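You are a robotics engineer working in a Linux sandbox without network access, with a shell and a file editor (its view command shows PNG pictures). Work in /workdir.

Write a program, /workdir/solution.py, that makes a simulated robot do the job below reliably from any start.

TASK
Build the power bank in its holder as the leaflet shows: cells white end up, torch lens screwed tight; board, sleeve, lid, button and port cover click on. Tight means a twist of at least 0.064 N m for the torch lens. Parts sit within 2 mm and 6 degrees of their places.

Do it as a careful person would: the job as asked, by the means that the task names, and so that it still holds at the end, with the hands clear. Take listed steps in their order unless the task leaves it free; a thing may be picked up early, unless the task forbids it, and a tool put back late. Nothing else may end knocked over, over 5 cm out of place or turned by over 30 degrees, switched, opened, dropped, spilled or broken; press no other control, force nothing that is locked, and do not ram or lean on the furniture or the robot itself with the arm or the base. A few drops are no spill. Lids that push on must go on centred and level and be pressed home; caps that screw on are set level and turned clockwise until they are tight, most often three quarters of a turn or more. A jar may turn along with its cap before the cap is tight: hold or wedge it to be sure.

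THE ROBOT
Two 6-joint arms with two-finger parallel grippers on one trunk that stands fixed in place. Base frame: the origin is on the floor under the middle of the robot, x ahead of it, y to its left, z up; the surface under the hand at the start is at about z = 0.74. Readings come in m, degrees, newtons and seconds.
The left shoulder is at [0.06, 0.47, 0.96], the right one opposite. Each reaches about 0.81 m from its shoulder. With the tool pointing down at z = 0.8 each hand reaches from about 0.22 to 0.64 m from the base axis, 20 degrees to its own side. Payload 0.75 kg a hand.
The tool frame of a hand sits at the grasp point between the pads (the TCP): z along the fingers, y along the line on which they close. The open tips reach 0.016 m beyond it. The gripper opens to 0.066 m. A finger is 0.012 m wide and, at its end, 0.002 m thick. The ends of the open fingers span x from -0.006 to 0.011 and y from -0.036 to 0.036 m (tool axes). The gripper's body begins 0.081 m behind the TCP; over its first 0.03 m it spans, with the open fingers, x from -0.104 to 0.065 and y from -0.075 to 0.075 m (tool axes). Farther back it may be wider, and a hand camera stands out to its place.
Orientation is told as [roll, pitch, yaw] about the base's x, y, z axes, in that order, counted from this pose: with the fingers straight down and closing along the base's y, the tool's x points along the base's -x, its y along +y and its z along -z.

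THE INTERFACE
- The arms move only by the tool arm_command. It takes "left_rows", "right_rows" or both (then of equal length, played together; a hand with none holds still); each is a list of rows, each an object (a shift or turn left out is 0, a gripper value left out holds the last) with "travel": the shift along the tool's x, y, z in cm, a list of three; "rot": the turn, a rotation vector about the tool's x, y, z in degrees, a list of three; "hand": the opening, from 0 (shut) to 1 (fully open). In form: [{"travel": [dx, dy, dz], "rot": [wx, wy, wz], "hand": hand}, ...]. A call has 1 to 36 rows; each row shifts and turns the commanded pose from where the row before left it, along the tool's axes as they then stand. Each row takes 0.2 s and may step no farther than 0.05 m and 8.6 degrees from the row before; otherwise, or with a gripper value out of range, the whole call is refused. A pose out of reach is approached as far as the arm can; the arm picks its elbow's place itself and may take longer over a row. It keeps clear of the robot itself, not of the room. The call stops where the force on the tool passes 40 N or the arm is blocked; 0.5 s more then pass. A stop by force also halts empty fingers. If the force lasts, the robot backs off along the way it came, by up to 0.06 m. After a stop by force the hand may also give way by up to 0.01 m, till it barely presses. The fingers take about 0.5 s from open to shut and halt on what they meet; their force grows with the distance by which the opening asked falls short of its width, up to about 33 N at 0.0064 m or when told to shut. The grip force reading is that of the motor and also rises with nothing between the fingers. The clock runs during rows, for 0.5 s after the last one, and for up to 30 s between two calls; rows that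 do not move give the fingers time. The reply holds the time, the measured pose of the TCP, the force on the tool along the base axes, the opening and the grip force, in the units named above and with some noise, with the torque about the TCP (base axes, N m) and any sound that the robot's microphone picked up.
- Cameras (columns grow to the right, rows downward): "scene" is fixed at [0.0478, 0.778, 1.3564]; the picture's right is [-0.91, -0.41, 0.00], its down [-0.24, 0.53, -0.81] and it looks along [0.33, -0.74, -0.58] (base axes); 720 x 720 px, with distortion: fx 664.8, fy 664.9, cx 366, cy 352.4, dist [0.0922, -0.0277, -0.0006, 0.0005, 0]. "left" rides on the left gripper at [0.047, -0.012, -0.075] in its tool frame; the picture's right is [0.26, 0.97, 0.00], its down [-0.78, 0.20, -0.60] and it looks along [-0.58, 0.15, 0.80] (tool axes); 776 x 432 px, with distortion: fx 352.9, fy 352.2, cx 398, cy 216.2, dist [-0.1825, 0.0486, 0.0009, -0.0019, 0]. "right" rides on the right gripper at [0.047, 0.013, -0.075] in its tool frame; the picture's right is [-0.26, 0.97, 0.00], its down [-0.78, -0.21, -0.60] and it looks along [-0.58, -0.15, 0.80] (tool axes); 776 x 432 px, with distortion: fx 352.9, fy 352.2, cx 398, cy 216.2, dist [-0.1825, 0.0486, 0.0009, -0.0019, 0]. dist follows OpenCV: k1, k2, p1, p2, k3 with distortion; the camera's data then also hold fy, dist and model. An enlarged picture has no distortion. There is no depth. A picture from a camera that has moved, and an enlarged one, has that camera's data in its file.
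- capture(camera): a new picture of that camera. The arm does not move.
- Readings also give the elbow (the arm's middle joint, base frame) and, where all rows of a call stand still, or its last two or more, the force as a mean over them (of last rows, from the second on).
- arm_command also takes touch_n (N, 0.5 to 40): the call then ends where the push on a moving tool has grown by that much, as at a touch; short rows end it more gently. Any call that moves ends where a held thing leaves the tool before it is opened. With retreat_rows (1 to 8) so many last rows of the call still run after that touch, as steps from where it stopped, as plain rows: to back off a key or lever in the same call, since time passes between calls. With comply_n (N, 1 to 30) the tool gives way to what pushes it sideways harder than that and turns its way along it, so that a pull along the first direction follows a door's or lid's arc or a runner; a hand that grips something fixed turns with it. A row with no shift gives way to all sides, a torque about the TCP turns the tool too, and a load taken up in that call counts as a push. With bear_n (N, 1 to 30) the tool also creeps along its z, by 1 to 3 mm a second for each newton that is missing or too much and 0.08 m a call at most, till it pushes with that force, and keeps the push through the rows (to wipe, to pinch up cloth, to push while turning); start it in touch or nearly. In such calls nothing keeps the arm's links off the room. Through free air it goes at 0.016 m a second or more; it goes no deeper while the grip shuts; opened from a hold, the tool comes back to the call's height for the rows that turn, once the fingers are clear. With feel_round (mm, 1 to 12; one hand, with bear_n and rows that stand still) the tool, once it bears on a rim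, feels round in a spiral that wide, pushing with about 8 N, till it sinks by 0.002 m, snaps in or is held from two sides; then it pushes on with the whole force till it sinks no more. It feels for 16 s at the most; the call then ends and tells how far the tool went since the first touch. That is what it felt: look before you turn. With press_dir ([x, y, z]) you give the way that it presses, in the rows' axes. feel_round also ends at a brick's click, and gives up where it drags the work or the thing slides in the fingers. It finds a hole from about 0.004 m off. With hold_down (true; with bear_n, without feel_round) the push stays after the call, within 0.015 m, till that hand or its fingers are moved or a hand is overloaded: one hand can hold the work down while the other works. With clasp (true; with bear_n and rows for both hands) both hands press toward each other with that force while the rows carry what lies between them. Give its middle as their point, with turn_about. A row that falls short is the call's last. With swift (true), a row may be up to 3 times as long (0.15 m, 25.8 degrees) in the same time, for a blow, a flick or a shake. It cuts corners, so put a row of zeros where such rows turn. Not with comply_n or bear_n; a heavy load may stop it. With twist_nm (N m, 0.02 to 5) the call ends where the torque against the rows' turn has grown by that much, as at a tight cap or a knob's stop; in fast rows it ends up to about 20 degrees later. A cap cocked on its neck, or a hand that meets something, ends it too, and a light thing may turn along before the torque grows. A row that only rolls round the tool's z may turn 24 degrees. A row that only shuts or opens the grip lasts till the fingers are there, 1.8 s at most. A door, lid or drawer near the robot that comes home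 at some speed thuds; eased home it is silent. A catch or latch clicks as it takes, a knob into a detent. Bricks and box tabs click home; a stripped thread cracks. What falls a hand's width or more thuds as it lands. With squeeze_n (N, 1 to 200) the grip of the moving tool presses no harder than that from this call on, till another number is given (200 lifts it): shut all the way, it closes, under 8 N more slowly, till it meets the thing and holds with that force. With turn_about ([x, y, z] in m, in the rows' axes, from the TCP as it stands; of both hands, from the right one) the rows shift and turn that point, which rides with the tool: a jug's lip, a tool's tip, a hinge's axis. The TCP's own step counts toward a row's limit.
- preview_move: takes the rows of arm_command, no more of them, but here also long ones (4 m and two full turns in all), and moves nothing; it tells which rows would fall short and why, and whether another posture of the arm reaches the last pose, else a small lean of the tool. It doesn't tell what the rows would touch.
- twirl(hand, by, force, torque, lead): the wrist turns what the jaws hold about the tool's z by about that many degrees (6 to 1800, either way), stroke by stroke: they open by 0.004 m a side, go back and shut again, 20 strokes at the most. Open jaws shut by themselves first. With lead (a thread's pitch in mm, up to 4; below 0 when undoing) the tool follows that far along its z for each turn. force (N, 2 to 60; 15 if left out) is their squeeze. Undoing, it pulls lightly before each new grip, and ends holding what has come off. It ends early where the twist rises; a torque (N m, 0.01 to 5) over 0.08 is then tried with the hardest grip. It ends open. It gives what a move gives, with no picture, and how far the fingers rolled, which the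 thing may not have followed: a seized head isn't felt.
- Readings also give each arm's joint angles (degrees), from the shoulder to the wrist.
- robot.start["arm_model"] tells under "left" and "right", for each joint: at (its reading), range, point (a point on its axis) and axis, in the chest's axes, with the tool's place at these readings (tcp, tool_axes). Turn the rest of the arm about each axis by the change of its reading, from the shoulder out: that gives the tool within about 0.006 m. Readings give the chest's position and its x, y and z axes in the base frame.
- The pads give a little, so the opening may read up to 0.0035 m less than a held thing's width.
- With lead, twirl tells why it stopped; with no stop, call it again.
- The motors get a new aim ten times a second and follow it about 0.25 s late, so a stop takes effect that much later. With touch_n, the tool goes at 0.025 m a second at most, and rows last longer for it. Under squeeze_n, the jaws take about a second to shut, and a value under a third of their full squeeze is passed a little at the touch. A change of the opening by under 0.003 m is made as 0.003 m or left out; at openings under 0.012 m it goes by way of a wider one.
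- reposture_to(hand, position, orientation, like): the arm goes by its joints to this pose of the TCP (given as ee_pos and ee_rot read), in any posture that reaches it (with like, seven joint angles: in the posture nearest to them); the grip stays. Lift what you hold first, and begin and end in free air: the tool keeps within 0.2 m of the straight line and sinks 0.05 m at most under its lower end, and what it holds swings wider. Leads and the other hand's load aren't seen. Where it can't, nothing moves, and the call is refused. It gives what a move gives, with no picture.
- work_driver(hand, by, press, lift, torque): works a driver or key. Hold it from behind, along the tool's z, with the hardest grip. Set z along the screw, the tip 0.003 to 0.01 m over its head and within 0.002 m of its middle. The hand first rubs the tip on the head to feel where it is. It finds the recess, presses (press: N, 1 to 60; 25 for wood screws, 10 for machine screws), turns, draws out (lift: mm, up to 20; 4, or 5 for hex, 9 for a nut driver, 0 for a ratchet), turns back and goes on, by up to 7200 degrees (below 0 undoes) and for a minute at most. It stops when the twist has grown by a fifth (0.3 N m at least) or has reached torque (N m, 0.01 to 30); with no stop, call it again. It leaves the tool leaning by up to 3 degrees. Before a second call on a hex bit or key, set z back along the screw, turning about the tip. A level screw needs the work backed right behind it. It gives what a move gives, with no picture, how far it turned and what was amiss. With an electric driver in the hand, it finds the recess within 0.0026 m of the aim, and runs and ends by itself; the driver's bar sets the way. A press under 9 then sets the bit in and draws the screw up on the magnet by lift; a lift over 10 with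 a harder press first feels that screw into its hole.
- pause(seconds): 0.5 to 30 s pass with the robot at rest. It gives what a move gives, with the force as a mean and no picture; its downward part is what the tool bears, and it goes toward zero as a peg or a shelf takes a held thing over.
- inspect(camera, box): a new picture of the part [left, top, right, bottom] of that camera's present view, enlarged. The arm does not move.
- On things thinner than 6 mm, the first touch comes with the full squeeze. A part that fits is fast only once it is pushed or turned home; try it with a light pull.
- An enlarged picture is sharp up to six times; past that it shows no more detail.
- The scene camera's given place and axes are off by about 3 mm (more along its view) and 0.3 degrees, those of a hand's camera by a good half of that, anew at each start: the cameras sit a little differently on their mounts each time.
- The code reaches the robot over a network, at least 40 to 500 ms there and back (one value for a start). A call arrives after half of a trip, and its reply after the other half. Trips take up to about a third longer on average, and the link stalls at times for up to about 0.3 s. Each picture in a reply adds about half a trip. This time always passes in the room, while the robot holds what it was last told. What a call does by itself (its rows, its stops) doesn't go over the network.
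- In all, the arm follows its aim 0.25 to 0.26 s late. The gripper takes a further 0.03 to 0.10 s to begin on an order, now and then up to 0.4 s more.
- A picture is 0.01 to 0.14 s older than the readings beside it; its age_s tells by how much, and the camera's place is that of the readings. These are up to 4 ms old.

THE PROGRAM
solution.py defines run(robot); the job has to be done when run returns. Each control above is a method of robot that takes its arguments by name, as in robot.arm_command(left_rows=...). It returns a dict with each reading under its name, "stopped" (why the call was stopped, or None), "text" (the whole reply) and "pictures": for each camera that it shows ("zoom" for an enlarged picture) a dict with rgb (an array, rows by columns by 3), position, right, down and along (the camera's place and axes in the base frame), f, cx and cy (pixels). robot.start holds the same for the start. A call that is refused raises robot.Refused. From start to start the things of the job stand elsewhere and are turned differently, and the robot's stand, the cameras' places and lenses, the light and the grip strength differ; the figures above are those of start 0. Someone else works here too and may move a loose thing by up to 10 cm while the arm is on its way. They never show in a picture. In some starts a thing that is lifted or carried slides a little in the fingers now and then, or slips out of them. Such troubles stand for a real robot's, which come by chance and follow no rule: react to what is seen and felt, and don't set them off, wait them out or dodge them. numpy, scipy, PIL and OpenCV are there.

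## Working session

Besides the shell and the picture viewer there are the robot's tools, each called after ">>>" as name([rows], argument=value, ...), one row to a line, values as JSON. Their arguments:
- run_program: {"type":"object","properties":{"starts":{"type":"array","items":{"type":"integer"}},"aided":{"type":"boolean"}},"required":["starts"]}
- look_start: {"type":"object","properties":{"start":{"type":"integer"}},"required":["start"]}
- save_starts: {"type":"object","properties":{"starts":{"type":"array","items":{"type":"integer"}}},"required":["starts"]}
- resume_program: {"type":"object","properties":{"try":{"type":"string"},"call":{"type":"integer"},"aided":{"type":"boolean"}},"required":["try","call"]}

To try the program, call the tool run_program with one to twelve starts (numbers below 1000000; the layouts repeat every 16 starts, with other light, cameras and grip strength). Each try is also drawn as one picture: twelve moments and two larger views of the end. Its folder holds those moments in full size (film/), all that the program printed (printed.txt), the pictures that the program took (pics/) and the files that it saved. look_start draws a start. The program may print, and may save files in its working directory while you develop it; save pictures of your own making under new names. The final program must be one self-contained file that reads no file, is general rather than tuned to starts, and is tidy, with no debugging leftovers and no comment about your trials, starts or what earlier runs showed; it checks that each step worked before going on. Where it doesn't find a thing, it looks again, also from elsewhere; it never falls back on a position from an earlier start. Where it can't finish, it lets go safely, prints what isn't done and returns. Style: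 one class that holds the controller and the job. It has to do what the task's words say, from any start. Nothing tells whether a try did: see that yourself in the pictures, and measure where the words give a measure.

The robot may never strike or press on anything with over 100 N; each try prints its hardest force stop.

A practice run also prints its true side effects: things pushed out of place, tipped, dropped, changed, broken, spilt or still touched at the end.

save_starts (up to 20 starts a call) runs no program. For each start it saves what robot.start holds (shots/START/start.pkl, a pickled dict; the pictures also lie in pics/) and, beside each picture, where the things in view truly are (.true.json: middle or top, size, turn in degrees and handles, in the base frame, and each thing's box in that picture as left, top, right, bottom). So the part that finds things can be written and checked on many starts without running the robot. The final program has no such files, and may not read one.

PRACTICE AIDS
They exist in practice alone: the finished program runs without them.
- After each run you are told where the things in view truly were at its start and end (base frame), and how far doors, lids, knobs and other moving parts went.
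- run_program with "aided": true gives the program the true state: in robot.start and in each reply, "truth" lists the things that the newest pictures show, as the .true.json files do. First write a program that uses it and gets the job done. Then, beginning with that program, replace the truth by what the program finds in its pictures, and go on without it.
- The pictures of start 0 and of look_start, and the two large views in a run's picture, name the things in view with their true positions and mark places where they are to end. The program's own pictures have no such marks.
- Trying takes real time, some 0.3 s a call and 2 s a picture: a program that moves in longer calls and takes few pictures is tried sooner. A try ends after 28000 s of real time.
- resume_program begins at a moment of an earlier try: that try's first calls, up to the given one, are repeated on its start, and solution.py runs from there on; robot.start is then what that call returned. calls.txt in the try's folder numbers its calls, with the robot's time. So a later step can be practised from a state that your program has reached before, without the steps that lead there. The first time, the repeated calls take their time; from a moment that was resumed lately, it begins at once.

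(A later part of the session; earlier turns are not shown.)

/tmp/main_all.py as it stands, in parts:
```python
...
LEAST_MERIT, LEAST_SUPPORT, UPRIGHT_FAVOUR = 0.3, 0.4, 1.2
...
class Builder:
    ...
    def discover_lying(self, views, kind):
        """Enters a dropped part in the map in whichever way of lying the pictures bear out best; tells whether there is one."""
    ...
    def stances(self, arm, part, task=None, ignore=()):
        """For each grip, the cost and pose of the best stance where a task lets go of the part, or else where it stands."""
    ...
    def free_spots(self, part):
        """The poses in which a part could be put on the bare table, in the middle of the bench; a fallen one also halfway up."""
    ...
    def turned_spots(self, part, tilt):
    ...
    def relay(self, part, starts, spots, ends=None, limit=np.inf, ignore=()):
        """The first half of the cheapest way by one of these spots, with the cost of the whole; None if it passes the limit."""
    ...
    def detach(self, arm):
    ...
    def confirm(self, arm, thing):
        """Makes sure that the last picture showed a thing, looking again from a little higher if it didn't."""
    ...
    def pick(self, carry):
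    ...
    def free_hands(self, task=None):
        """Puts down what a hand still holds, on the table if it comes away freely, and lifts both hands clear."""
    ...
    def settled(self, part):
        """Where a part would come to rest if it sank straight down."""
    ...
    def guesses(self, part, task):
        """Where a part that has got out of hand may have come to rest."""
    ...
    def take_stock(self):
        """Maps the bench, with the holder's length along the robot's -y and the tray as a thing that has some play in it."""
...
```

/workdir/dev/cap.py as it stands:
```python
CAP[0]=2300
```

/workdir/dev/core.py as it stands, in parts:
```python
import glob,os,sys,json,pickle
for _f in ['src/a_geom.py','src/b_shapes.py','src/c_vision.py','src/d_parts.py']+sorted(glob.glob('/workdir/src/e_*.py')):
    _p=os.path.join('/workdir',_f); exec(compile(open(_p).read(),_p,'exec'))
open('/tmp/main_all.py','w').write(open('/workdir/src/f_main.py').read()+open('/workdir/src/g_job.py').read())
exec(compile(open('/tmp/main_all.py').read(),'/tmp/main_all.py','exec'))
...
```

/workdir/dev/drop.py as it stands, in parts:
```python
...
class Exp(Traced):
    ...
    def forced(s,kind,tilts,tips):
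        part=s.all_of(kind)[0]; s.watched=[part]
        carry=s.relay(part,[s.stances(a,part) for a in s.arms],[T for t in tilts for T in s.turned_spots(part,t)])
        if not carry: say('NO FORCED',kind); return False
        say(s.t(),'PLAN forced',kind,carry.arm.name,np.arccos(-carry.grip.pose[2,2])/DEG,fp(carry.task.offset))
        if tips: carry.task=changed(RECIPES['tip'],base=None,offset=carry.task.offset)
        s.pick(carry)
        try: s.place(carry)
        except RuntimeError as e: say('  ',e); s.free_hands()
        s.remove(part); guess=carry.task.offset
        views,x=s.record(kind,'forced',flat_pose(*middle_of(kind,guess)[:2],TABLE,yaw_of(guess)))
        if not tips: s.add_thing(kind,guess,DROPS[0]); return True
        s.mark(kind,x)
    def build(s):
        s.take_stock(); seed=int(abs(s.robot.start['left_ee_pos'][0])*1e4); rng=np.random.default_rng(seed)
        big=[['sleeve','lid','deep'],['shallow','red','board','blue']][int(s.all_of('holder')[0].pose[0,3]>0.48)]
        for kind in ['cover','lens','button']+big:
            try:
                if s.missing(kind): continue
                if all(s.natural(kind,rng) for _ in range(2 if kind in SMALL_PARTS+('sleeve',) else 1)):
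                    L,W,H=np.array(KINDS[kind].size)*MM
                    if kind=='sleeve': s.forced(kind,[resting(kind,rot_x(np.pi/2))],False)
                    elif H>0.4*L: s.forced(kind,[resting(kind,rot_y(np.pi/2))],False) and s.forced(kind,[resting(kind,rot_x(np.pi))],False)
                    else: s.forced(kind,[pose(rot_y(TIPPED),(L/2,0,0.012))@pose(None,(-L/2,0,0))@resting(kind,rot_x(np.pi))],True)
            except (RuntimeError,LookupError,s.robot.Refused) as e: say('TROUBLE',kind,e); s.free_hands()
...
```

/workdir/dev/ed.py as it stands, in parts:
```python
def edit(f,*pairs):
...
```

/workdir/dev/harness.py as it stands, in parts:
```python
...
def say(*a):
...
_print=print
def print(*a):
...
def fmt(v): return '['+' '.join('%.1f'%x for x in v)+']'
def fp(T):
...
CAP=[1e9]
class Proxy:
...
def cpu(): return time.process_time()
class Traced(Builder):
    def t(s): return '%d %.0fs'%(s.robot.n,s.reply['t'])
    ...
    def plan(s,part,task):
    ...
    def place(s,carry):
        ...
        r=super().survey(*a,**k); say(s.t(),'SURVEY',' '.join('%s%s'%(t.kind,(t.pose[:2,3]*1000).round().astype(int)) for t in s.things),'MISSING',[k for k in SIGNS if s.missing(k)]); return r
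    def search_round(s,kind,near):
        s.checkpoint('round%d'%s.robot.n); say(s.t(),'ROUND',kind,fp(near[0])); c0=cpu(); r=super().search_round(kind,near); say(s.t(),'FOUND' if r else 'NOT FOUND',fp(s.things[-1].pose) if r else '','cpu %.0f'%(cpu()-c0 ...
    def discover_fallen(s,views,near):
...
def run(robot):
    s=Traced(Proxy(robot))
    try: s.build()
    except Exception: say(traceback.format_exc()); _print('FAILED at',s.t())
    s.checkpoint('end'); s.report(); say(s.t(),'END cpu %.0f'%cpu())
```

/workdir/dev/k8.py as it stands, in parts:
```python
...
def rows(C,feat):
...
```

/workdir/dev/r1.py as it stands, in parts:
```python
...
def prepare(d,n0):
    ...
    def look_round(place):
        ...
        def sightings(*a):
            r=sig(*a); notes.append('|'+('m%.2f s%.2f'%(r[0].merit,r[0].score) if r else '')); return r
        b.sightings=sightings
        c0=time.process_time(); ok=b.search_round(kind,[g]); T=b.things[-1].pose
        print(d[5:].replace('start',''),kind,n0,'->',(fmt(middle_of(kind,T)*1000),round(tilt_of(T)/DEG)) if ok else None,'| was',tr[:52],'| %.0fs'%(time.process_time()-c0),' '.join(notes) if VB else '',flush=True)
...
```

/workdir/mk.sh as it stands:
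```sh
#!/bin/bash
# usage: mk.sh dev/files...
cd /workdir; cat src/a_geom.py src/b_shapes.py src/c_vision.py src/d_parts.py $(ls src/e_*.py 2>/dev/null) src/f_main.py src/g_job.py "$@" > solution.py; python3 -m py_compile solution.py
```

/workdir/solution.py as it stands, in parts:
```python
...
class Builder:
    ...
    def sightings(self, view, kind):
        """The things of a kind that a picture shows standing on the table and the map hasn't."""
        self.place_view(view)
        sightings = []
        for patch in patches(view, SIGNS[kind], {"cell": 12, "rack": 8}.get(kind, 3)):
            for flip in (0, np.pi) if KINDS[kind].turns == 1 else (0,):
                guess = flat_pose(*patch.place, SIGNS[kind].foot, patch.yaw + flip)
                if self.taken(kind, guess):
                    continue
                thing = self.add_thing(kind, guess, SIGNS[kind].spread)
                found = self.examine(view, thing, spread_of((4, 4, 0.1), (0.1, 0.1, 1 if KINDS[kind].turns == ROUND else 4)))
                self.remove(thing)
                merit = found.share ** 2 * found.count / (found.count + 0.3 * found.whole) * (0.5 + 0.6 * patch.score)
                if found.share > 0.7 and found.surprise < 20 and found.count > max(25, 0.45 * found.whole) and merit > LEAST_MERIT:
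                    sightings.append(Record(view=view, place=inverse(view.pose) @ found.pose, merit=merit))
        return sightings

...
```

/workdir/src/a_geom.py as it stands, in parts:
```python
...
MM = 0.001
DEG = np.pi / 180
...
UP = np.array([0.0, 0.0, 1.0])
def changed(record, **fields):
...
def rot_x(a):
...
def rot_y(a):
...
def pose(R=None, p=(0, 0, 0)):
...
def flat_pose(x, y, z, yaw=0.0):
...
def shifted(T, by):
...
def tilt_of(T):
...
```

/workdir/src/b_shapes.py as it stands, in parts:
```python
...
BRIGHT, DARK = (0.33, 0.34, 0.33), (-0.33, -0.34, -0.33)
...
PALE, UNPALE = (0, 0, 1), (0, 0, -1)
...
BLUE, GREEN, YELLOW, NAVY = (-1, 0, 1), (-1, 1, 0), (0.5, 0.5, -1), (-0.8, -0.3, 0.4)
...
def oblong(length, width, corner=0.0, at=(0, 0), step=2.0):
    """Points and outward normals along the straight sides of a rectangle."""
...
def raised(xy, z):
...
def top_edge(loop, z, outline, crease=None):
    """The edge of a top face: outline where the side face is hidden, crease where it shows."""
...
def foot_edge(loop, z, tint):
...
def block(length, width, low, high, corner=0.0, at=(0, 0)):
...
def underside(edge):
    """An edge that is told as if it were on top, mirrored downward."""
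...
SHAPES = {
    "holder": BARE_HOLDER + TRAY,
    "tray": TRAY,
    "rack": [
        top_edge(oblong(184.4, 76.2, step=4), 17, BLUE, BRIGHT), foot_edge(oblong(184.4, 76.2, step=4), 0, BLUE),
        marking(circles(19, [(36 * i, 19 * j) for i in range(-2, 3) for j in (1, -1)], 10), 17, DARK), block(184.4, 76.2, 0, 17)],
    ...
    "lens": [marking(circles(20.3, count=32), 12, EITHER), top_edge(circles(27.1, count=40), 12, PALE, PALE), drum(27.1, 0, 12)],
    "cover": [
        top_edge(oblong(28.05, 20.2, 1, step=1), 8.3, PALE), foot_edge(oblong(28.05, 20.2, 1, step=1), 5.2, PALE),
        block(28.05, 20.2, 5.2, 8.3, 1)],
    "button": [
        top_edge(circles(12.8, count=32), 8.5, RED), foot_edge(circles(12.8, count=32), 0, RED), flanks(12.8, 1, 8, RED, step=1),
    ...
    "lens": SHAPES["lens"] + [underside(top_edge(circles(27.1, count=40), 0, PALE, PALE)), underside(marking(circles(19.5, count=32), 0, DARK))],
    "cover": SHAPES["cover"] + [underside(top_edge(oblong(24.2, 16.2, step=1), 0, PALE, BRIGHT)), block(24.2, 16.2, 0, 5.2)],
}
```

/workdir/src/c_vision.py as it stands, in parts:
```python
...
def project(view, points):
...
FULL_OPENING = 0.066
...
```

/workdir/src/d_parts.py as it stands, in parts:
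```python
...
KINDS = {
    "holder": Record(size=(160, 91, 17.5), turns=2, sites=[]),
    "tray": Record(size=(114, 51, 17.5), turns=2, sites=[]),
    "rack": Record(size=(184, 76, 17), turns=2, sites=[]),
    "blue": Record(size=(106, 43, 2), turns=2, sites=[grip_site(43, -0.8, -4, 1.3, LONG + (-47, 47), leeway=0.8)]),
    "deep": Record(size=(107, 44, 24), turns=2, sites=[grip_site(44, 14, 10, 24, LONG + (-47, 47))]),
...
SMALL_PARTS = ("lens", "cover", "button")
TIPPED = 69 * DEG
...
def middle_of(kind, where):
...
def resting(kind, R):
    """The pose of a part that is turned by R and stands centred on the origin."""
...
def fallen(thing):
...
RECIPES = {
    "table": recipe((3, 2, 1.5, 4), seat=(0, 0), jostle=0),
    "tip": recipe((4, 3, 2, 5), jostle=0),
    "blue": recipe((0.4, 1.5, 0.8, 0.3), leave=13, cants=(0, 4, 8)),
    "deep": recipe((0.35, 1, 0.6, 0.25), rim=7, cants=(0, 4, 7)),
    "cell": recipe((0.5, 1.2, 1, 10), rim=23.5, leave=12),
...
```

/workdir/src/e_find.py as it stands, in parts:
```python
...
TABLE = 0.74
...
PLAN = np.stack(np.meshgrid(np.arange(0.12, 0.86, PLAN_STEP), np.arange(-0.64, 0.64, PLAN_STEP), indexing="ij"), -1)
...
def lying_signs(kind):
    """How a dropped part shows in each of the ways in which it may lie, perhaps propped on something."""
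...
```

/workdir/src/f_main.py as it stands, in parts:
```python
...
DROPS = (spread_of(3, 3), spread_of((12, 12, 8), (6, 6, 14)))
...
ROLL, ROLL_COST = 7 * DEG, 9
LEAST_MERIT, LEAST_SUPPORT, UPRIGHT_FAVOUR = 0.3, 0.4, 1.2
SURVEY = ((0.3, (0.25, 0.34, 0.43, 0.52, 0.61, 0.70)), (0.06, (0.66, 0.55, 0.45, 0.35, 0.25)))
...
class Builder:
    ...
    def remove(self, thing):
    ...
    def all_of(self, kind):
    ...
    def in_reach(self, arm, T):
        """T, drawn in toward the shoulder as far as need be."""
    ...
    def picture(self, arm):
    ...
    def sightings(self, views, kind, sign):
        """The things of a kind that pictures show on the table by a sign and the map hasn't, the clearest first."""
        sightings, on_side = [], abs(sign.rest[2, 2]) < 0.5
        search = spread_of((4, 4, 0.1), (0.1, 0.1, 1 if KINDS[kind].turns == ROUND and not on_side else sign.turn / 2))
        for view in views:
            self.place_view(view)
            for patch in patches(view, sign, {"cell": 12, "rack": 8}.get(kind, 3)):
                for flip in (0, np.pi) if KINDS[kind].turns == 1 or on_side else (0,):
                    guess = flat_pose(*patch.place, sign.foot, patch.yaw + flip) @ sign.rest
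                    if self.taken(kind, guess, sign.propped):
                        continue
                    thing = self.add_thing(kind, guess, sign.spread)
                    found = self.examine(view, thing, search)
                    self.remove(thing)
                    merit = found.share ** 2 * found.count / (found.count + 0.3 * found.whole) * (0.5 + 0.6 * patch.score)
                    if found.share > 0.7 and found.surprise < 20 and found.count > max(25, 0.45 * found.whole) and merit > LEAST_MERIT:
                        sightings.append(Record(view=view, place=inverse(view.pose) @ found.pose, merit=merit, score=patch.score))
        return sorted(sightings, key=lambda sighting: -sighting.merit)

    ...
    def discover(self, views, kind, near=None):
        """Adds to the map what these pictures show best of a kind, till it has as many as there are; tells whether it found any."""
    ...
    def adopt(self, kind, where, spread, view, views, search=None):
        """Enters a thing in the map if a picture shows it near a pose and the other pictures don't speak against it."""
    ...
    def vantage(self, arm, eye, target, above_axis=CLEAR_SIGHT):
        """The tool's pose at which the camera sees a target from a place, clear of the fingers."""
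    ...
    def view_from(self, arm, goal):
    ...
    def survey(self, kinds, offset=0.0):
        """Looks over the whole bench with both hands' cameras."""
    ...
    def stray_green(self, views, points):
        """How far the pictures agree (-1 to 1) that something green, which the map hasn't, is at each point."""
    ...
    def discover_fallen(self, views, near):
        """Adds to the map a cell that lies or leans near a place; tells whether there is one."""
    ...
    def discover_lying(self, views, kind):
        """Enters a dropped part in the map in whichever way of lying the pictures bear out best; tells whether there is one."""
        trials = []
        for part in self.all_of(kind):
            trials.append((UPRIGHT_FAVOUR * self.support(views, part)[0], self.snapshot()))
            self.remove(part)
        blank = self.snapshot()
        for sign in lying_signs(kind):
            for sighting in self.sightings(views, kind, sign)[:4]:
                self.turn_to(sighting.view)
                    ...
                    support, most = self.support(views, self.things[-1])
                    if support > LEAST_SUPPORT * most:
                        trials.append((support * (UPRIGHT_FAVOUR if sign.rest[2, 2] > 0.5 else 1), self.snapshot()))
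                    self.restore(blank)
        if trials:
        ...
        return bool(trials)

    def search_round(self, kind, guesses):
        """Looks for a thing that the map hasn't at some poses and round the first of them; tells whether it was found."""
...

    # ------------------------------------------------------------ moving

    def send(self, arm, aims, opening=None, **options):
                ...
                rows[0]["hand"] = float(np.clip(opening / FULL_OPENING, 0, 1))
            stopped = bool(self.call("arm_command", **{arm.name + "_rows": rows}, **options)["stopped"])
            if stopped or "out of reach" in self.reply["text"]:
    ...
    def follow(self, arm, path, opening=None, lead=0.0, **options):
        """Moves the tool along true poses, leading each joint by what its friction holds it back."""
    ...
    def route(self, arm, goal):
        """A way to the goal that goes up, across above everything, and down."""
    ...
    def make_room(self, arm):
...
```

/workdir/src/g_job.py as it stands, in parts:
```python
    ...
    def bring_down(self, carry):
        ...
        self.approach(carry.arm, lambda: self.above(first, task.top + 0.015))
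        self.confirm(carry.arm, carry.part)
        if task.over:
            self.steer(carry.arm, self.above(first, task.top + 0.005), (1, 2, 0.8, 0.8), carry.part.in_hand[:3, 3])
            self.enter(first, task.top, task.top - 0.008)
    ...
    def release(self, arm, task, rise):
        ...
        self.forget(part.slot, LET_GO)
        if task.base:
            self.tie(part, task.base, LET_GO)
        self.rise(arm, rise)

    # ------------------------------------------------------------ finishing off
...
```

View /workdir/dev/v/a.png

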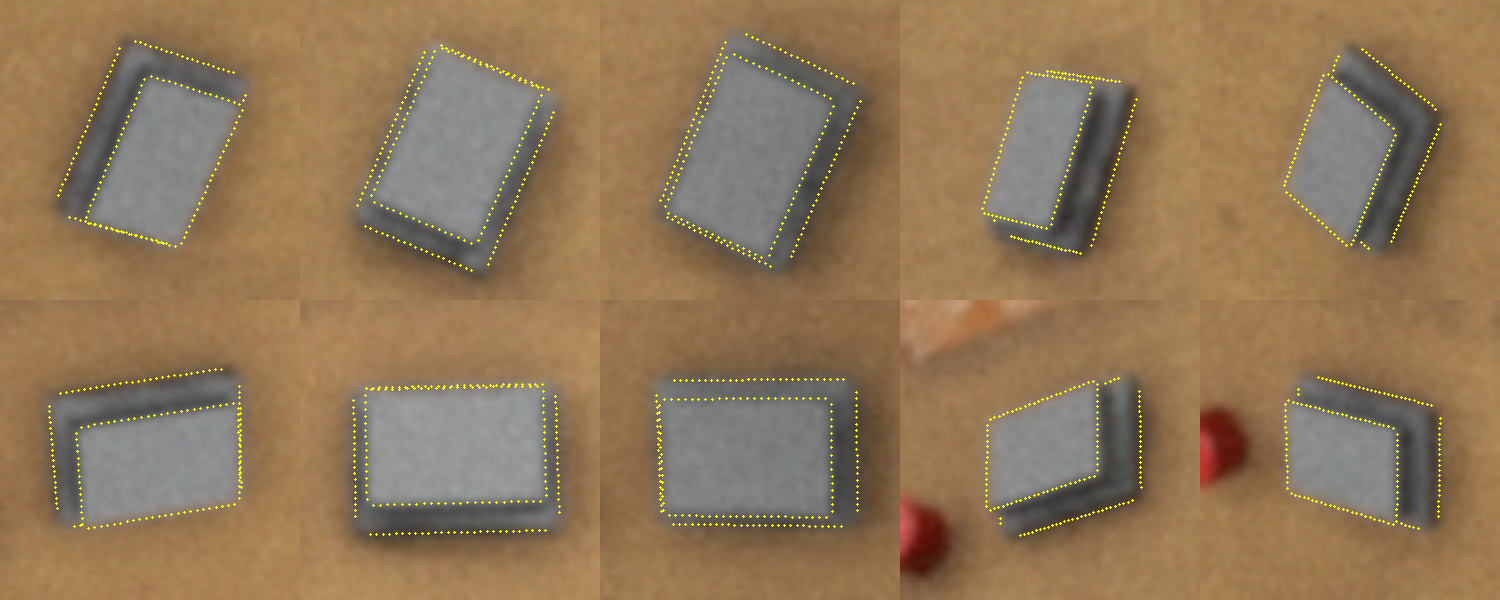

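```bash
cd /workdir; cat > /tmp/e.py <<'E'
import sys; sys.path.insert(0,'/workdir/dev'); from ed import edit
edit('b_shapes',('''    "cover": SHAPES["cover"] + [underside(top_edge(oblong(24.2, 16.2, step=1), 0, PALE, BRIGHT)), block(24.2, 16.2, 0, 5.2)],
''','''    "cover": [
        top_edge(oblong(28.05, 20.2, 1, step=1), 8.3, BLUE), foot_edge(oblong(28.05, 20.2, 1, step=1), 5.2, BLUE),
        underside(top_edge(oblong(23.9, 15.9, step=1), 0, PALE, BRIGHT)), block(28.05, 20.2, 5.2, 8.3, 1), block(23.9, 15.9, 0, 5.2)],
'''))
edit('f_main',('if support > LEAST_SUPPORT * most:','if support > max(0.5 * most, LEAST_SUPPORT):'),('= 0.3, 0.4, 1.2','= 0.3, 120, 1.2'),('merit=merit, score=patch.score))','merit=merit))'))
edit('dev/r1.py',("'m%.2f s%.2f'%(r[0].merit,r[0].score)","'m%.2f'%r[0].merit"))
E
python3 /tmp/e.py; V=1 K="cover" python3 dev/r1.py 032_start99 '033_*' | cut -c1-300
cat > /tmp/a.py <<'E'
import sys; sys.path.insert(0,'/workdir/dev')
from r1 import *
b=prepare('runs/033_start96',189); views=b.look_round(None); b.search_round  
sup=b.support; b.support=lambda v,t: (r:=sup(v,t),print(round(tilt_of(t.pose)/DEG),t.pose[:3,2],fmt(middle_of('button',t.pose)*1000),r))[0]
print(b.discover_lying(views,'button'),b.things[-1].pose[:3,2])
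E
python3 /tmp/a.py
```

```text
032_99 cover 760 -> ('[314.1 120.7 744.4]', 180) | was FOUND [314.2 120.9 736.9 -0.6 -0.6 157.2] cpu 2 | 4s |m0.73 1:318(0.66) |m0.76 2:353(0.78) 1:324(0.68) 2:324(0.68) 2:324(0.68) |m0.68 180/-135:552(0.70) 179/-93:525(0.67) 179/-131:528(0.67) 179/-88:546(0.69)
032_99 cover 805 -> ('[289.1 61.5 744.4]', 179) | was FOUND [288.5 61.5 736.6 -0.7 2.7 91.4] cpu 1 | 3s 2:339(0.71) |m0.76 3:336(0.70) 3:330(0.69) 10:288(0.60) 3:371(0.82) |m0.68 179/-56:545(0.71) 179/-45:566(0.73) 179/-26:563(0.73) 179/-61:560(0.72)
032_99 cover 846 -> ('[467.2 30.5 846.4]', 4) | was FOUND [467.5 30.4 842.5 -0.7 -3.6 -88.7] cpu 1 | 2s 4:392(0.87) |m0.62 1:173(0.75) |
032_99 cover 1019 -> ('[465.9 28.7 846.2]', 3) | was FOUND [466.1 28.7 842.2 -0.4 -2.5 -88.6] cpu 1 | 2s 3:425(0.94) |m0.58 2:122(0.60) |
033_101 cover 64 -> ('[351.8 139.6 744.4]', 1) | was None | 5s |m0.78 1:480(1.00) |m0.78 3:480(1.00) 1:480(1.00) 2:480(1.00) 1:480(1.00) |m0.77 168/173:-195(-0.26)
033_102 cover 65 -> ('[333.2 70.8 746.6]', 25) | was None | 5s |m0.79 4:269(0.65) |m0.79 25:431(0.97) 25:437(0.99) 25:430(0.99) |m0.40 166/-42:-243(-0.33)
033_97 cover 64 -> ('[349.2 177.3 743.9]', 2) | was None | 5s |m0.79 1:431(0.95) |m0.79 2:443(0.98) 1:434(0.96) 1:431(0.95) 2:434(0.96) |m0.47 162/-124:-57(-0.07) 162/93:-113(-0.15) 162/-90:78(0.58)
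033_98 cover 66 -> ('[446.3 188.5 744.8]', 4) | was None | 4s 4:468(0.97) |m0.80 5:468(0.97) 6:441(0.92) 6:444(0.93) 4:468(0.97) |m0.79
033_99 cover 64 -> ('[334.5 -37.6 744.1]', 3) | was None | 4s |m0.79 3:480(1.00) |m0.79 3:480(1.00) 3:480(1.00) 3:480(1.00) 3:480(1.00) |m0.49 172/88:20(0.03) 174/87:-38(-0.05) 174/78:36(0.05)
22 [-0.09  0.36  0.93] [321.7 195.2 746.7] (np.float64(86.00000000000001), 203)
13 [ 0.2  -0.11  0.97] [321.3 195.3 746.5] (np.float64(60.0), 207)
19 [-0.19  0.26  0.95] [321.7 195.3 746.5] (np.float64(75.99999999999997), 211)
158 [ 0.11 -0.36 -0.93] [321.7 195.0 746.2] (np.float64(101.00000000000003), 218)
158 [ 0.17 -0.33 -0.93] [321.6 195.2 746.2] (np.float64(83.00000000000001), 215)
166 [-0.22  0.12 -0.97] [321.2 195.4 745.9] (np.float64(60.0), 216)
168 [ 0.2   0.   -0.98] [321.7 195.1 746.0] (np.float64(54.99999999999999), 214)
96 [-0.99 -0.02 -0.1 ] [321.5 195.3 746.7] (np.float64(171.0), 180)
86 [1.   0.04 0.06] [321.4 195.3 746.3] (np.float64(179.0), 194)
92 [-1.   -0.04 -0.03] [321.5 195.2 746.5] (np.float64(172.0), 181)
95 [-1.   -0.05 -0.09] [321.5 195.2 746.7] (np.float64(177.0), 180)
True [1.   0.04 0.06]
```

```bash
cd /workdir; cat > /tmp/e.py <<'E'
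import sys; sys.path.insert(0,'/workdir/dev'); from ed import edit
s=open('/workdir/src/f_main.py').read()
a=s.index('    def search_round(self'); b=s.index('    # ------------------------------------------------------------ moving')
new='''    def search_round(self, kind, near, guesses=()):
        """Looks for a thing at some poses and round a place, whichever way it lies; tells whether it was found."""
        views = self.look_round(middle_of(kind, near))

        def at_guesses(spread):
            return any(self.adopt(kind, guess, spread, view, views) for guess in guesses for view in views)

        found = at_guesses(DROPS[0]) or self.discover(views, kind, near)
        if kind == "cell":
            found = found or self.discover_fallen(views, near[:3, 3])
        elif kind in SMALL_PARTS or not found:
            found = self.discover_lying(views, kind)
        return found or at_guesses(DROPS[1])

    def suspects(self, views, kind):
        """The few poses at which pictures of the whole bench hint at a thing that has been dropped."""
        if kind == "cell":
            places = PLAN[::2, ::2]
            green = [self.stray_green(views, raised(places.reshape(-1, 2), TABLE + z)) for z in (0.009, 0.026)]
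            best = uniform_filter(np.max(green, axis=0).reshape(places.shape[:2]), 5).argmax()
            return [flat_pose(*places.reshape(-1, 2)[best], TABLE)]
        poses = []
        for sighting in sorted([each for sign in lying_signs(kind) for each in self.sightings(views, kind, sign)], key=lambda s: -s.merit):
            where = sighting.view.pose @ sighting.place
            if all(np.linalg.norm((where - other)[:2, 3]) > 0.09 for other in poses):
                poses.append(where)
        return poses[:3]

    def search(self, kind, guesses=()):
        """Finds a thing that the map hasn't: where it is guessed to be first, then all over the bench."""
        missing = self.missing(kind)
        if guesses and self.search_round(kind, guesses[0], guesses):
            return
        for offset in (0.04, -0.04):
            views = self.survey([kind], offset)
            if self.missing(kind) < missing:
                if kind in SMALL_PARTS:
                    self.search_round(kind, self.all_of(kind)[0].pose)
                return
            if any(self.search_round(kind, where) for where in self.suspects(views, kind)):
                return
        raise LookupError(f"the {kind} is nowhere to be seen")

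'''
open('/workdir/src/f_main.py','w').write(s[:a]+new+s[b:])
edit('g_job',('''        self.confirm(carry.arm, carry.part)
        if task.over:
            self.steer''','''        if task.base:
            self.confirm(carry.arm, carry.part)
        if task.over:
            self.steer'''))
edit('dev/harness.py',("def search_round(s,kind,near):","def search_round(s,kind,near,*a):"),("fp(near[0])); c0=cpu(); r=super().search_round(kind,near)","fp(near)); c0=cpu(); r=super().search_round(kind,near,*a)"))
edit('dev/r1.py',("b.search_round(kind,[g])","b.search_round(kind,g,[g])"))
E
python3 /tmp/e.py; grep -n "search_round\|whiteness" dev/dry.py
cat > dev/drop2.py <<'E'
class Exp(Traced):
    inject=None
    def call(s,control,**kw):
        if s.inject and control=='arm_command':
            k=[x for x in kw if x.endswith('_rows')][0]; rows=kw[k]; i=min(s.inject[0],len(rows)-1); rows[i]['hand']=s.inject[1]; s.inject=None
        return super().call(control,**kw)
    def zoom(s,kind):
        c=middle_of(kind,s.all_of(kind)[0].pose); arm=min(s.arms,key=lambda a:np.linalg.norm(a.shoulder-c)); s.make_room(arm)
        s.view_from(arm,s.in_reach(arm,s.vantage(arm,c+(-0.01,0,0.15),c,12*DEG)))
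        p=project(s.picture(arm),c); r=40
        s.robot.inspect(camera=arm.name,box=[int(max(p[0]-r,0)),int(max(p[1]-r,0)),int(min(p[0]+r,775)),int(min(p[1]+r,431))]); say(s.t(),'ZOOM',kind)
    def natural(s,kind,rng):
        part=s.all_of(kind)[0]; s.watched=[part]
        spots=[T for T in s.free_spots(part) if np.linalg.norm((T-part.pose)[:2,3])>0.12 and T[0,3]>s.all_of('holder')[0].pose[0,3]-0.1]
        carry=s.relay(part,[s.stances(a,part) for a in s.arms],spots)
        if not carry: say('NO NATURAL',kind); return False
        s.pick(carry); arm=carry.arm; goal=s.in_reach(arm,shifted(carry.place,0.1*UP)); path=s.route(arm,goal)
        s.inject=(int(len(path)*rng.uniform(0.4,0.7)),min(1,(carry.grip.opening+0.004)/FULL_OPENING))
        s.follow(arm,path); s.detach(arm); s.remove(part); say(s.t(),'DROPPED',kind); s.search(kind,[s.settled(part)]); return True
    def forced(s,kind,tilts,tips):
        part=s.all_of(kind)[0]; s.watched=[part]
        carry=s.relay(part,[s.stances(a,part) for a in s.arms],[T for t in tilts for T in s.turned_spots(part,t)])
        if not carry: say('NO FORCED',kind); return False
        say(s.t(),'PLAN forced',kind,carry.arm.name,carry.grip.lean/DEG,fp(carry.task.offset))
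        if tips: carry.task=changed(RECIPES['tip'],base=None,offset=carry.task.offset,tips=True)
        s.pick(carry)
        try: s.place(carry)
        except RuntimeError as e: say('TROUBLE forced',e); s.free_hands(); s.remove(part); s.search(kind,[s.settled(part)])
        say(s.t(),'NOW',kind,fp(s.all_of(kind)[0].pose)); return True
    def recover(s,kind):
        task=changed(RECIPES[kind],kind=kind,over=None,top=0.01,base=s.all_of('holder')[0],offset=pose(None,(0,0,0.012 if kind=='sleeve' else 0.1))); s.failures=[]
        for k in range(7):
            part=s.all_of(kind)[0]; s.watched=[part]; carry=None
            if not fallen(part): say(s.t(),'RECOVERED',kind,k,fp(part.pose)); return
            try:
                carry=s.plan(part,task)
                if not carry or carry.task.base: say('NO RECOVERY',kind); return
                part=carry.part; s.watched=[part]; s.pick(carry); s.place(carry)
            except (RuntimeError,s.robot.Refused) as e:
                say(s.t(),'TROUBLE',e); s.failures+=[carry] if carry else []; s.free_hands(); s.remove(part); s.search(part.kind,[s.settled(part)])
        say('GAVE UP',kind)
    def build(s):
        s.take_stock(); seed=int(abs(s.robot.start['left_ee_pos'][0])*1e4); rng=np.random.default_rng(seed)
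        for kind in ['sleeve','cover','lens','button']:
            try:
                L,W,H=np.array(KINDS[kind].size)*MM
                if kind=='sleeve': s.natural(kind,rng)
                elif kind=='button':
                    s.zoom(kind); s.forced(kind,[resting(kind,rot_y(np.pi/2))],False) and s.forced(kind,[resting(kind,rot_x(np.pi))],False); s.zoom(kind)
                elif kind=='lens': s.forced(kind,[resting(kind,rot_y(np.pi/2))],False) and s.forced(kind,[resting(kind,rot_x(np.pi))],False)
                else: s.forced(kind,[pose(rot_y(TIPPED),(L/2,0,0.012))@pose(None,(-L/2,0,0))@resting(kind,rot_x(np.pi))],True)
                s.recover(kind)
            except (RuntimeError,LookupError,s.robot.Refused) as e: say('TROUBLE OUTER',kind,e); s.free_hands()
def run(robot):
    s=Exp(Proxy(robot))
    try: s.build()
    except Exception: say(traceback.format_exc()); _print('FAILED at',s.t())
    say(s.t(),'END cpu %.0f'%cpu())
CAP[0]=1500
E
./mk.sh dev/harness.py dev/cap.py; timeout 550 python3 dev/dry.py 0 | tail -3; ./mk.sh dev/harness.py dev/drop2.py
```

```text
right err [0.0 0.0 0.0 0.0 0.0 0.0] [0.0 0.0 0.0 0.0 0.0 0.0] [0.0 0.0 0.0 0.0 0.0 0.0] [0.0 0.0 0.0 0.0 0.0 0.0]
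626 829s END cpu 23
```

>>> run_program(starts=[96,97,98,100,101,103])

```text
start 96: the program ran to its end; ended at 1335 s after 652 calls; force stops 19, the hardest at 42 N; side effects: none; picture: runs/034_start96/film.png
truly, at the start (base frame, m): blue contact plate middle [0.34, -0.058, 0.752], turned -89.0 degrees; deep cell frame middle [0.35, 0.19, 0.752], turned -177.0 degrees; round cell middle [0.535, 0.416, 0.776], turned -88.0 degrees; round cell middle [0.536, 0.38, 0.776], turned -88.0 degrees; round cell middle [0.537, 0.344, 0.776], turned -88.0 degrees; round cell middle [0.538, 0.308, 0.776], turned -88.0 degrees; round cell middle [0.55, 0.151, 0.772], turned 78.0 degrees; round cell middle [0.347, 0.423, 0.772], turned -90.0 degrees; round cell middle [0.356, 0.298, 0.772], turned 173.0 degrees; round cell middle [0.499, 0.343, 0.776], turned -88.0 degrees; round cell middle [0.5, 0.307, 0.776], turned -88.0 degrees; round cell middle [0.378, 0.129, 0.772], turned 15.0 degrees; shallow cell frame middle [0.323, -0.335, 0.746], turned -71.0 degrees; red contact plate middle [0.428, -0.056, 0.756], turned -89.0 degrees; charger board middle [0.516, -0.054, 0.754], turned -89.0 degrees; power bank sleeve middle [0.536, -0.285, 0.781], turned 13.0 degrees
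truly, at the end (base frame, m): blue contact plate middle [0.34, -0.058, 0.752], turned -89.0 degrees; deep cell frame middle [0.35, 0.19, 0.752], turned -177.0 degrees; round cell middle [0.535, 0.416, 0.776], turned -88.0 degrees; round cell middle [0.536, 0.38, 0.776], turned -88.0 degrees; round cell middle [0.537, 0.344, 0.776], turned -88.0 degrees; round cell middle [0.538, 0.308, 0.776], turned -88.0 degrees; round cell middle [0.55, 0.151, 0.772], turned 78.0 degrees; round cell middle [0.347, 0.423, 0.772], turned -90.0 degrees; round cell middle [0.356, 0.298, 0.772], turned 173.0 degrees; round cell middle [0.499, 0.343, 0.776], turned -88.0 degrees; round cell middle [0.5, 0.307, 0.776], turned -88.0 degrees; round cell middle [0.378, 0.129, 0.772], turned 15.0 degrees; shallow cell frame middle [0.323, -0.335, 0.746], turned -71.0 degrees; red contact plate middle [0.428, -0.056, 0.756], turned -89.0 degrees; charger board middle [0.516, -0.054, 0.754], turned -89.0 degrees; power bank sleeve middle [0.517, -0.276, 0.766], turned 26.0 degrees

start 97: the program ran to its end; ended at 587 s after 294 calls; force stops 2, the hardest at 41 N; side effects: none; picture: runs/034_start97/film.png
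truly, at the start (base frame, m): blue contact plate middle [0.401, -0.06, 0.752], turned -94.0 degrees; deep cell frame middle [0.407, 0.142, 0.752], turned -98.0 degrees; round cell middle [0.557, 0.377, 0.776], turned -90.0 degrees; round cell middle [0.557, 0.341, 0.776], turned -90.0 degrees; round cell middle [0.557, 0.305, 0.776], turned -90.0 degrees; round cell middle [0.557, 0.269, 0.776], turned -90.0 degrees; round cell middle [0.588, 0.192, 0.772], turned 165.0 degrees; round cell middle [0.419, 0.412, 0.772], turned 161.0 degrees; round cell middle [0.458, 0.241, 0.772], turned -157.0 degrees; round cell middle [0.519, 0.305, 0.776], turned -90.0 degrees; round cell middle [0.519, 0.269, 0.776], turned -90.0 degrees; round cell middle [0.519, 0.233, 0.776], turned -90.0 degrees; shallow cell frame middle [0.442, -0.353, 0.746], turned 15.0 degrees; red contact plate middle [0.489, -0.066, 0.756], turned -94.0 degrees; charger board middle [0.709, -0.255, 0.747], turned 106.0 degrees; power bank sleeve middle [0.576, -0.25, 0.781], turned -75.0 degrees
truly, at the end (base frame, m): blue contact plate middle [0.401, -0.06, 0.752], turned -94.0 degrees; deep cell frame middle [0.407, 0.142, 0.752], turned -98.0 degrees; round cell middle [0.557, 0.377, 0.776], turned -90.0 degrees; round cell middle [0.557, 0.341, 0.776], turned -90.0 degrees; round cell middle [0.557, 0.305, 0.776], turned -90.0 degrees; round cell middle [0.557, 0.269, 0.776], turned -90.0 degrees; round cell middle [0.588, 0.192, 0.772], turned 165.0 degrees; round cell middle [0.419, 0.412, 0.772], turned 161.0 degrees; round cell middle [0.519, 0.305, 0.776], turned -90.0 degrees; round cell middle [0.519, 0.269, 0.776], turned -90.0 degrees; shallow cell frame middle [0.442, -0.353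, 0.746], turned 15.0 degrees; red contact plate middle [0.489, -0.066, 0.756], turned -94.0 degrees; charger board middle [0.709, -0.255, 0.747], turned 106.0 degrees; power bank sleeve middle [0.576, -0.25, 0.781], turned -75.0 degrees; power bank lid middle [0.49, -0.225, 0.751], turned -90.0 degrees; power button middle [0.339, -0.148, 0.745], turned 64.0 degrees

start 98: the program ran to its end; ended at 422 s after 242 calls; force stops 0; side effects: none; picture: runs/034_start98/film.png
truly, at the start (base frame, m): blue contact plate middle [0.3, -0.075, 0.752], turned -90.0 degrees; deep cell frame middle [0.345, 0.075, 0.752], turned -75.0 degrees; round cell middle [0.441, 0.39, 0.776], turned -87.0 degrees; round cell middle [0.443, 0.354, 0.776], turned -87.0 degrees; round cell middle [0.445, 0.318, 0.776], turned -87.0 degrees; round cell middle [0.447, 0.282, 0.776], turned -87.0 degrees; round cell middle [0.499, 0.211, 0.772], turned 57.0 degrees; round cell middle [0.278, 0.304, 0.772], turned 49.0 degrees; round cell middle [0.405, 0.352, 0.776], turned -87.0 degrees; round cell middle [0.407, 0.316, 0.776], turned -87.0 degrees; round cell middle [0.409, 0.28, 0.776], turned -87.0 degrees; round cell middle [0.359, 0.185, 0.772], turned -136.0 degrees; shallow cell frame middle [0.337, -0.236, 0.746], turned 96.0 degrees; red contact plate middle [0.388, -0.075, 0.756], turned -90.0 degrees; charger board middle [0.486, -0.133, 0.752], turned -62.0 degrees; power bank sleeve middle [0.552, -0.269, 0.781], turned -87.0 degrees
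truly, at the end (base frame, m): blue contact plate middle [0.3, -0.075, 0.752], turned -90.0 degrees; deep cell frame middle [0.345, 0.075, 0.752], turned -75.0 degrees; round cell middle [0.441, 0.39, 0.776], turned -87.0 degrees; round cell middle [0.443, 0.354, 0.776], turned -87.0 degrees; round cell middle [0.445, 0.318, 0.776], turned -87.0 degrees; round cell middle [0.447, 0.282, 0.776], turned -87.0 degrees; round cell middle [0.499, 0.211, 0.772], turned 57.0 degrees; round cell middle [0.278, 0.304, 0.772], turned 49.0 degrees; round cell middle [0.405, 0.352, 0.776], turned -87.0 degrees; round cell middle [0.407, 0.316, 0.776], turned -87.0 degrees; round cell middle [0.409, 0.28, 0.776], turned -87.0 degrees; round cell middle [0.359, 0.185, 0.772], turned -136.0 degrees; shallow cell frame middle [0.337, -0.236, 0.746], turned 96.0 degrees; red contact plate middle [0.388, -0.075, 0.756], turned -90.0 degrees; charger board middle [0.486, -0.133, 0.752], turned -62.0 degrees; power bank sleeve middle [0.552, -0.269, 0.781], turned -87.0 degrees

start 100: the program ran to its end; ended at 765 s after 424 calls; force stops 0; side effects: none; picture: runs/034_start100/film.png
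truly, at the start (base frame, m): blue contact plate middle [0.377, -0.16, 0.752], turned -89.0 degrees; deep cell frame middle [0.424, -0.013, 0.752], turned 133.0 degrees; round cell middle [0.579, 0.263, 0.776], turned -91.0 degrees; round cell middle [0.579, 0.227, 0.776], turned -91.0 degrees; round cell middle [0.578, 0.191, 0.776], turned -91.0 degrees; round cell middle [0.578, 0.155, 0.776], turned -91.0 degrees; round cell middle [0.599, 0.055, 0.772], turned -38.0 degrees; round cell middle [0.393, 0.201, 0.772], turned -138.0 degrees; round cell middle [0.363, 0.247, 0.772], turned -24.0 degrees; round cell middle [0.54, 0.191, 0.776], turned -91.0 degrees; round cell middle [0.54, 0.155, 0.776], turned -91.0 degrees; round cell middle [0.469, 0.124, 0.772], turned 18.0 degrees; shallow cell frame middle [0.408, -0.366, 0.746], turned 68.0 degrees; red contact plate middle [0.465, -0.159, 0.756], turned -89.0 degrees; charger board middle [0.711, -0.322, 0.747], turned 72.0 degrees; power bank sleeve middle [0.574, -0.345, 0.781], turned -95.0 degrees
truly, at the end (base frame, m): blue contact plate middle [0.377, -0.16, 0.752], turned -89.0 degrees; deep cell frame middle [0.424, -0.013, 0.752], turned 133.0 degrees; round cell middle [0.579, 0.263, 0.776], turned -91.0 degrees; round cell middle [0.579, 0.227, 0.776], turned -91.0 degrees; round cell middle [0.578, 0.191, 0.776], turned -91.0 degrees; round cell middle [0.578, 0.155, 0.776], turned -91.0 degrees; round cell middle [0.599, 0.055, 0.772], turned -38.0 degrees; round cell middle [0.393, 0.201, 0.772], turned -138.0 degrees; round cell middle [0.363, 0.247, 0.772], turned -24.0 degrees; round cell middle [0.54, 0.191, 0.776], turned -91.0 degrees; round cell middle [0.54, 0.155, 0.776],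 turned -91.0 degrees; round cell middle [0.469, 0.124, 0.772], turned 18.0 degrees; shallow cell frame middle [0.408, -0.366, 0.746], turned 68.0 degrees; red contact plate middle [0.465, -0.159, 0.756], turned -89.0 degrees; charger board middle [0.711, -0.322, 0.747], turned 72.0 degrees; power bank sleeve middle [0.514, -0.2, 0.788], turned -95.0 degrees

start 101: the program ran to its end; ended at 473 s after 259 calls; force stops 0; side effects: none; picture: runs/034_start101/film.png
truly, at the start (base frame, m): blue contact plate middle [0.38, -0.025, 0.752], turned -93.0 degrees; deep cell frame middle [0.435, 0.125, 0.752], turned -90.0 degrees; round cell middle [0.56, 0.421, 0.776], turned -88.0 degrees; round cell middle [0.561, 0.385, 0.776], turned -88.0 degrees; round cell middle [0.562, 0.349, 0.776], turned -88.0 degrees; round cell middle [0.611, 0.321, 0.772], turned -161.0 degrees; round cell middle [0.601, 0.208, 0.772], turned -85.0 degrees; round cell middle [0.464, 0.314, 0.772], turned -121.0 degrees; round cell middle [0.36, 0.28, 0.772], turned -112.0 degrees; round cell middle [0.524, 0.348, 0.776], turned -88.0 degrees; round cell middle [0.525, 0.312, 0.776], turned -88.0 degrees; round cell middle [0.442, 0.229, 0.772], turned 80.0 degrees; shallow cell frame middle [0.408, -0.186, 0.746], turned -120.0 degrees; red contact plate middle [0.468, -0.03, 0.756], turned -93.0 degrees; charger board middle [0.59, 0.11, 0.747], turned 84.0 degrees; power bank sleeve middle [0.679, -0.2, 0.781], turned -161.0 degrees
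truly, at the end (base frame, m): blue contact plate middle [0.38, -0.025, 0.752], turned -93.0 degrees; deep cell frame middle [0.435, 0.125, 0.752], turned -90.0 degrees; round cell middle [0.56, 0.421, 0.776], turned -88.0 degrees; round cell middle [0.561, 0.385, 0.776], turned -88.0 degrees; round cell middle [0.562, 0.349, 0.776], turned -88.0 degrees; round cell middle [0.611, 0.321, 0.772], turned -161.0 degrees; round cell middle [0.601, 0.208, 0.772], turned -85.0 degrees; round cell middle [0.464, 0.314, 0.772], turned -121.0 degrees; round cell middle [0.36, 0.28, 0.772], turned -112.0 degrees; round cell middle [0.524, 0.348, 0.776], turned -88.0 degrees; round cell middle [0.525, 0.312, 0.776], turned -88.0 degrees; round cell middle [0.442, 0.229, 0.772], turned 80.0 degrees; shallow cell frame middle [0.408, -0.186, 0.746], turned -120.0 degrees; red contact plate middle [0.468, -0.03, 0.756], turned -93.0 degrees; charger board middle [0.59, 0.11, 0.747], turned 84.0 degrees; power bank sleeve middle [0.529, -0.373, 0.785], turned 174.0 degrees

start 103: the program ran to its end; ended at 453 s after 266 calls; force stops 0; side effects: none; picture: runs/034_start103/film.png
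truly, at the start (base frame, m): blue contact plate middle [0.456, -0.14, 0.752], turned -90.0 degrees; deep cell frame middle [0.469, 0.1, 0.752], turned -29.0 degrees; round cell middle [0.607, 0.327, 0.776], turned -90.0 degrees; round cell middle [0.607, 0.291, 0.776], turned -90.0 degrees; round cell middle [0.607, 0.255, 0.776], turned -90.0 degrees; round cell middle [0.607, 0.219, 0.776], turned -90.0 degrees; round cell middle [0.659, 0.185, 0.772], turned -157.0 degrees; round cell middle [0.493, 0.254, 0.772], turned -18.0 degrees; round cell middle [0.569, 0.291, 0.776], turned -90.0 degrees; round cell middle [0.569, 0.255, 0.776], turned -90.0 degrees; round cell middle [0.569, 0.219, 0.776], turned -90.0 degrees; round cell middle [0.569, 0.183, 0.776], turned -90.0 degrees; shallow cell frame middle [0.452, -0.376, 0.746], turned 133.0 degrees; red contact plate middle [0.544, -0.14, 0.756], turned -90.0 degrees; charger board middle [0.632, -0.14, 0.754], turned -90.0 degrees; power bank sleeve middle [0.579, -0.298, 0.781], turned 176.0 degrees
truly, at the end (base frame, m): blue contact plate middle [0.456, -0.14, 0.752], turned -90.0 degrees; deep cell frame middle [0.469, 0.1, 0.752], turned -29.0 degrees; round cell middle [0.607, 0.327, 0.776], turned -90.0 degrees; round cell middle [0.607, 0.291, 0.776], turned -90.0 degrees; round cell middle [0.607, 0.255, 0.776], turned -90.0 degrees; round cell middle [0.607, 0.219, 0.776], turned -90.0 degrees; round cell middle [0.659, 0.185, 0.772], turned -157.0 degrees; round cell middle [0.493, 0.254, 0.772], turned -18.0 degrees; round cell middle [0.569, 0.291, 0.776], turned -90.0 degrees; round cell middle [0.569, 0.255, 0.776], turned -90.0 degrees; round cell middle [0.569, 0.219, 0.776],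 turned -90.0 degrees; round cell middle [0.569, 0.183, 0.776], turned -90.0 degrees; shallow cell frame middle [0.452, -0.376, 0.746], turned 133.0 degrees; red contact plate middle [0.544, -0.14, 0.756], turned -90.0 degrees; charger board middle [0.632, -0.14, 0.754], turned -90.0 degrees; power bank sleeve middle [0.579, -0.298, 0.781], turned 176.0 degrees
```

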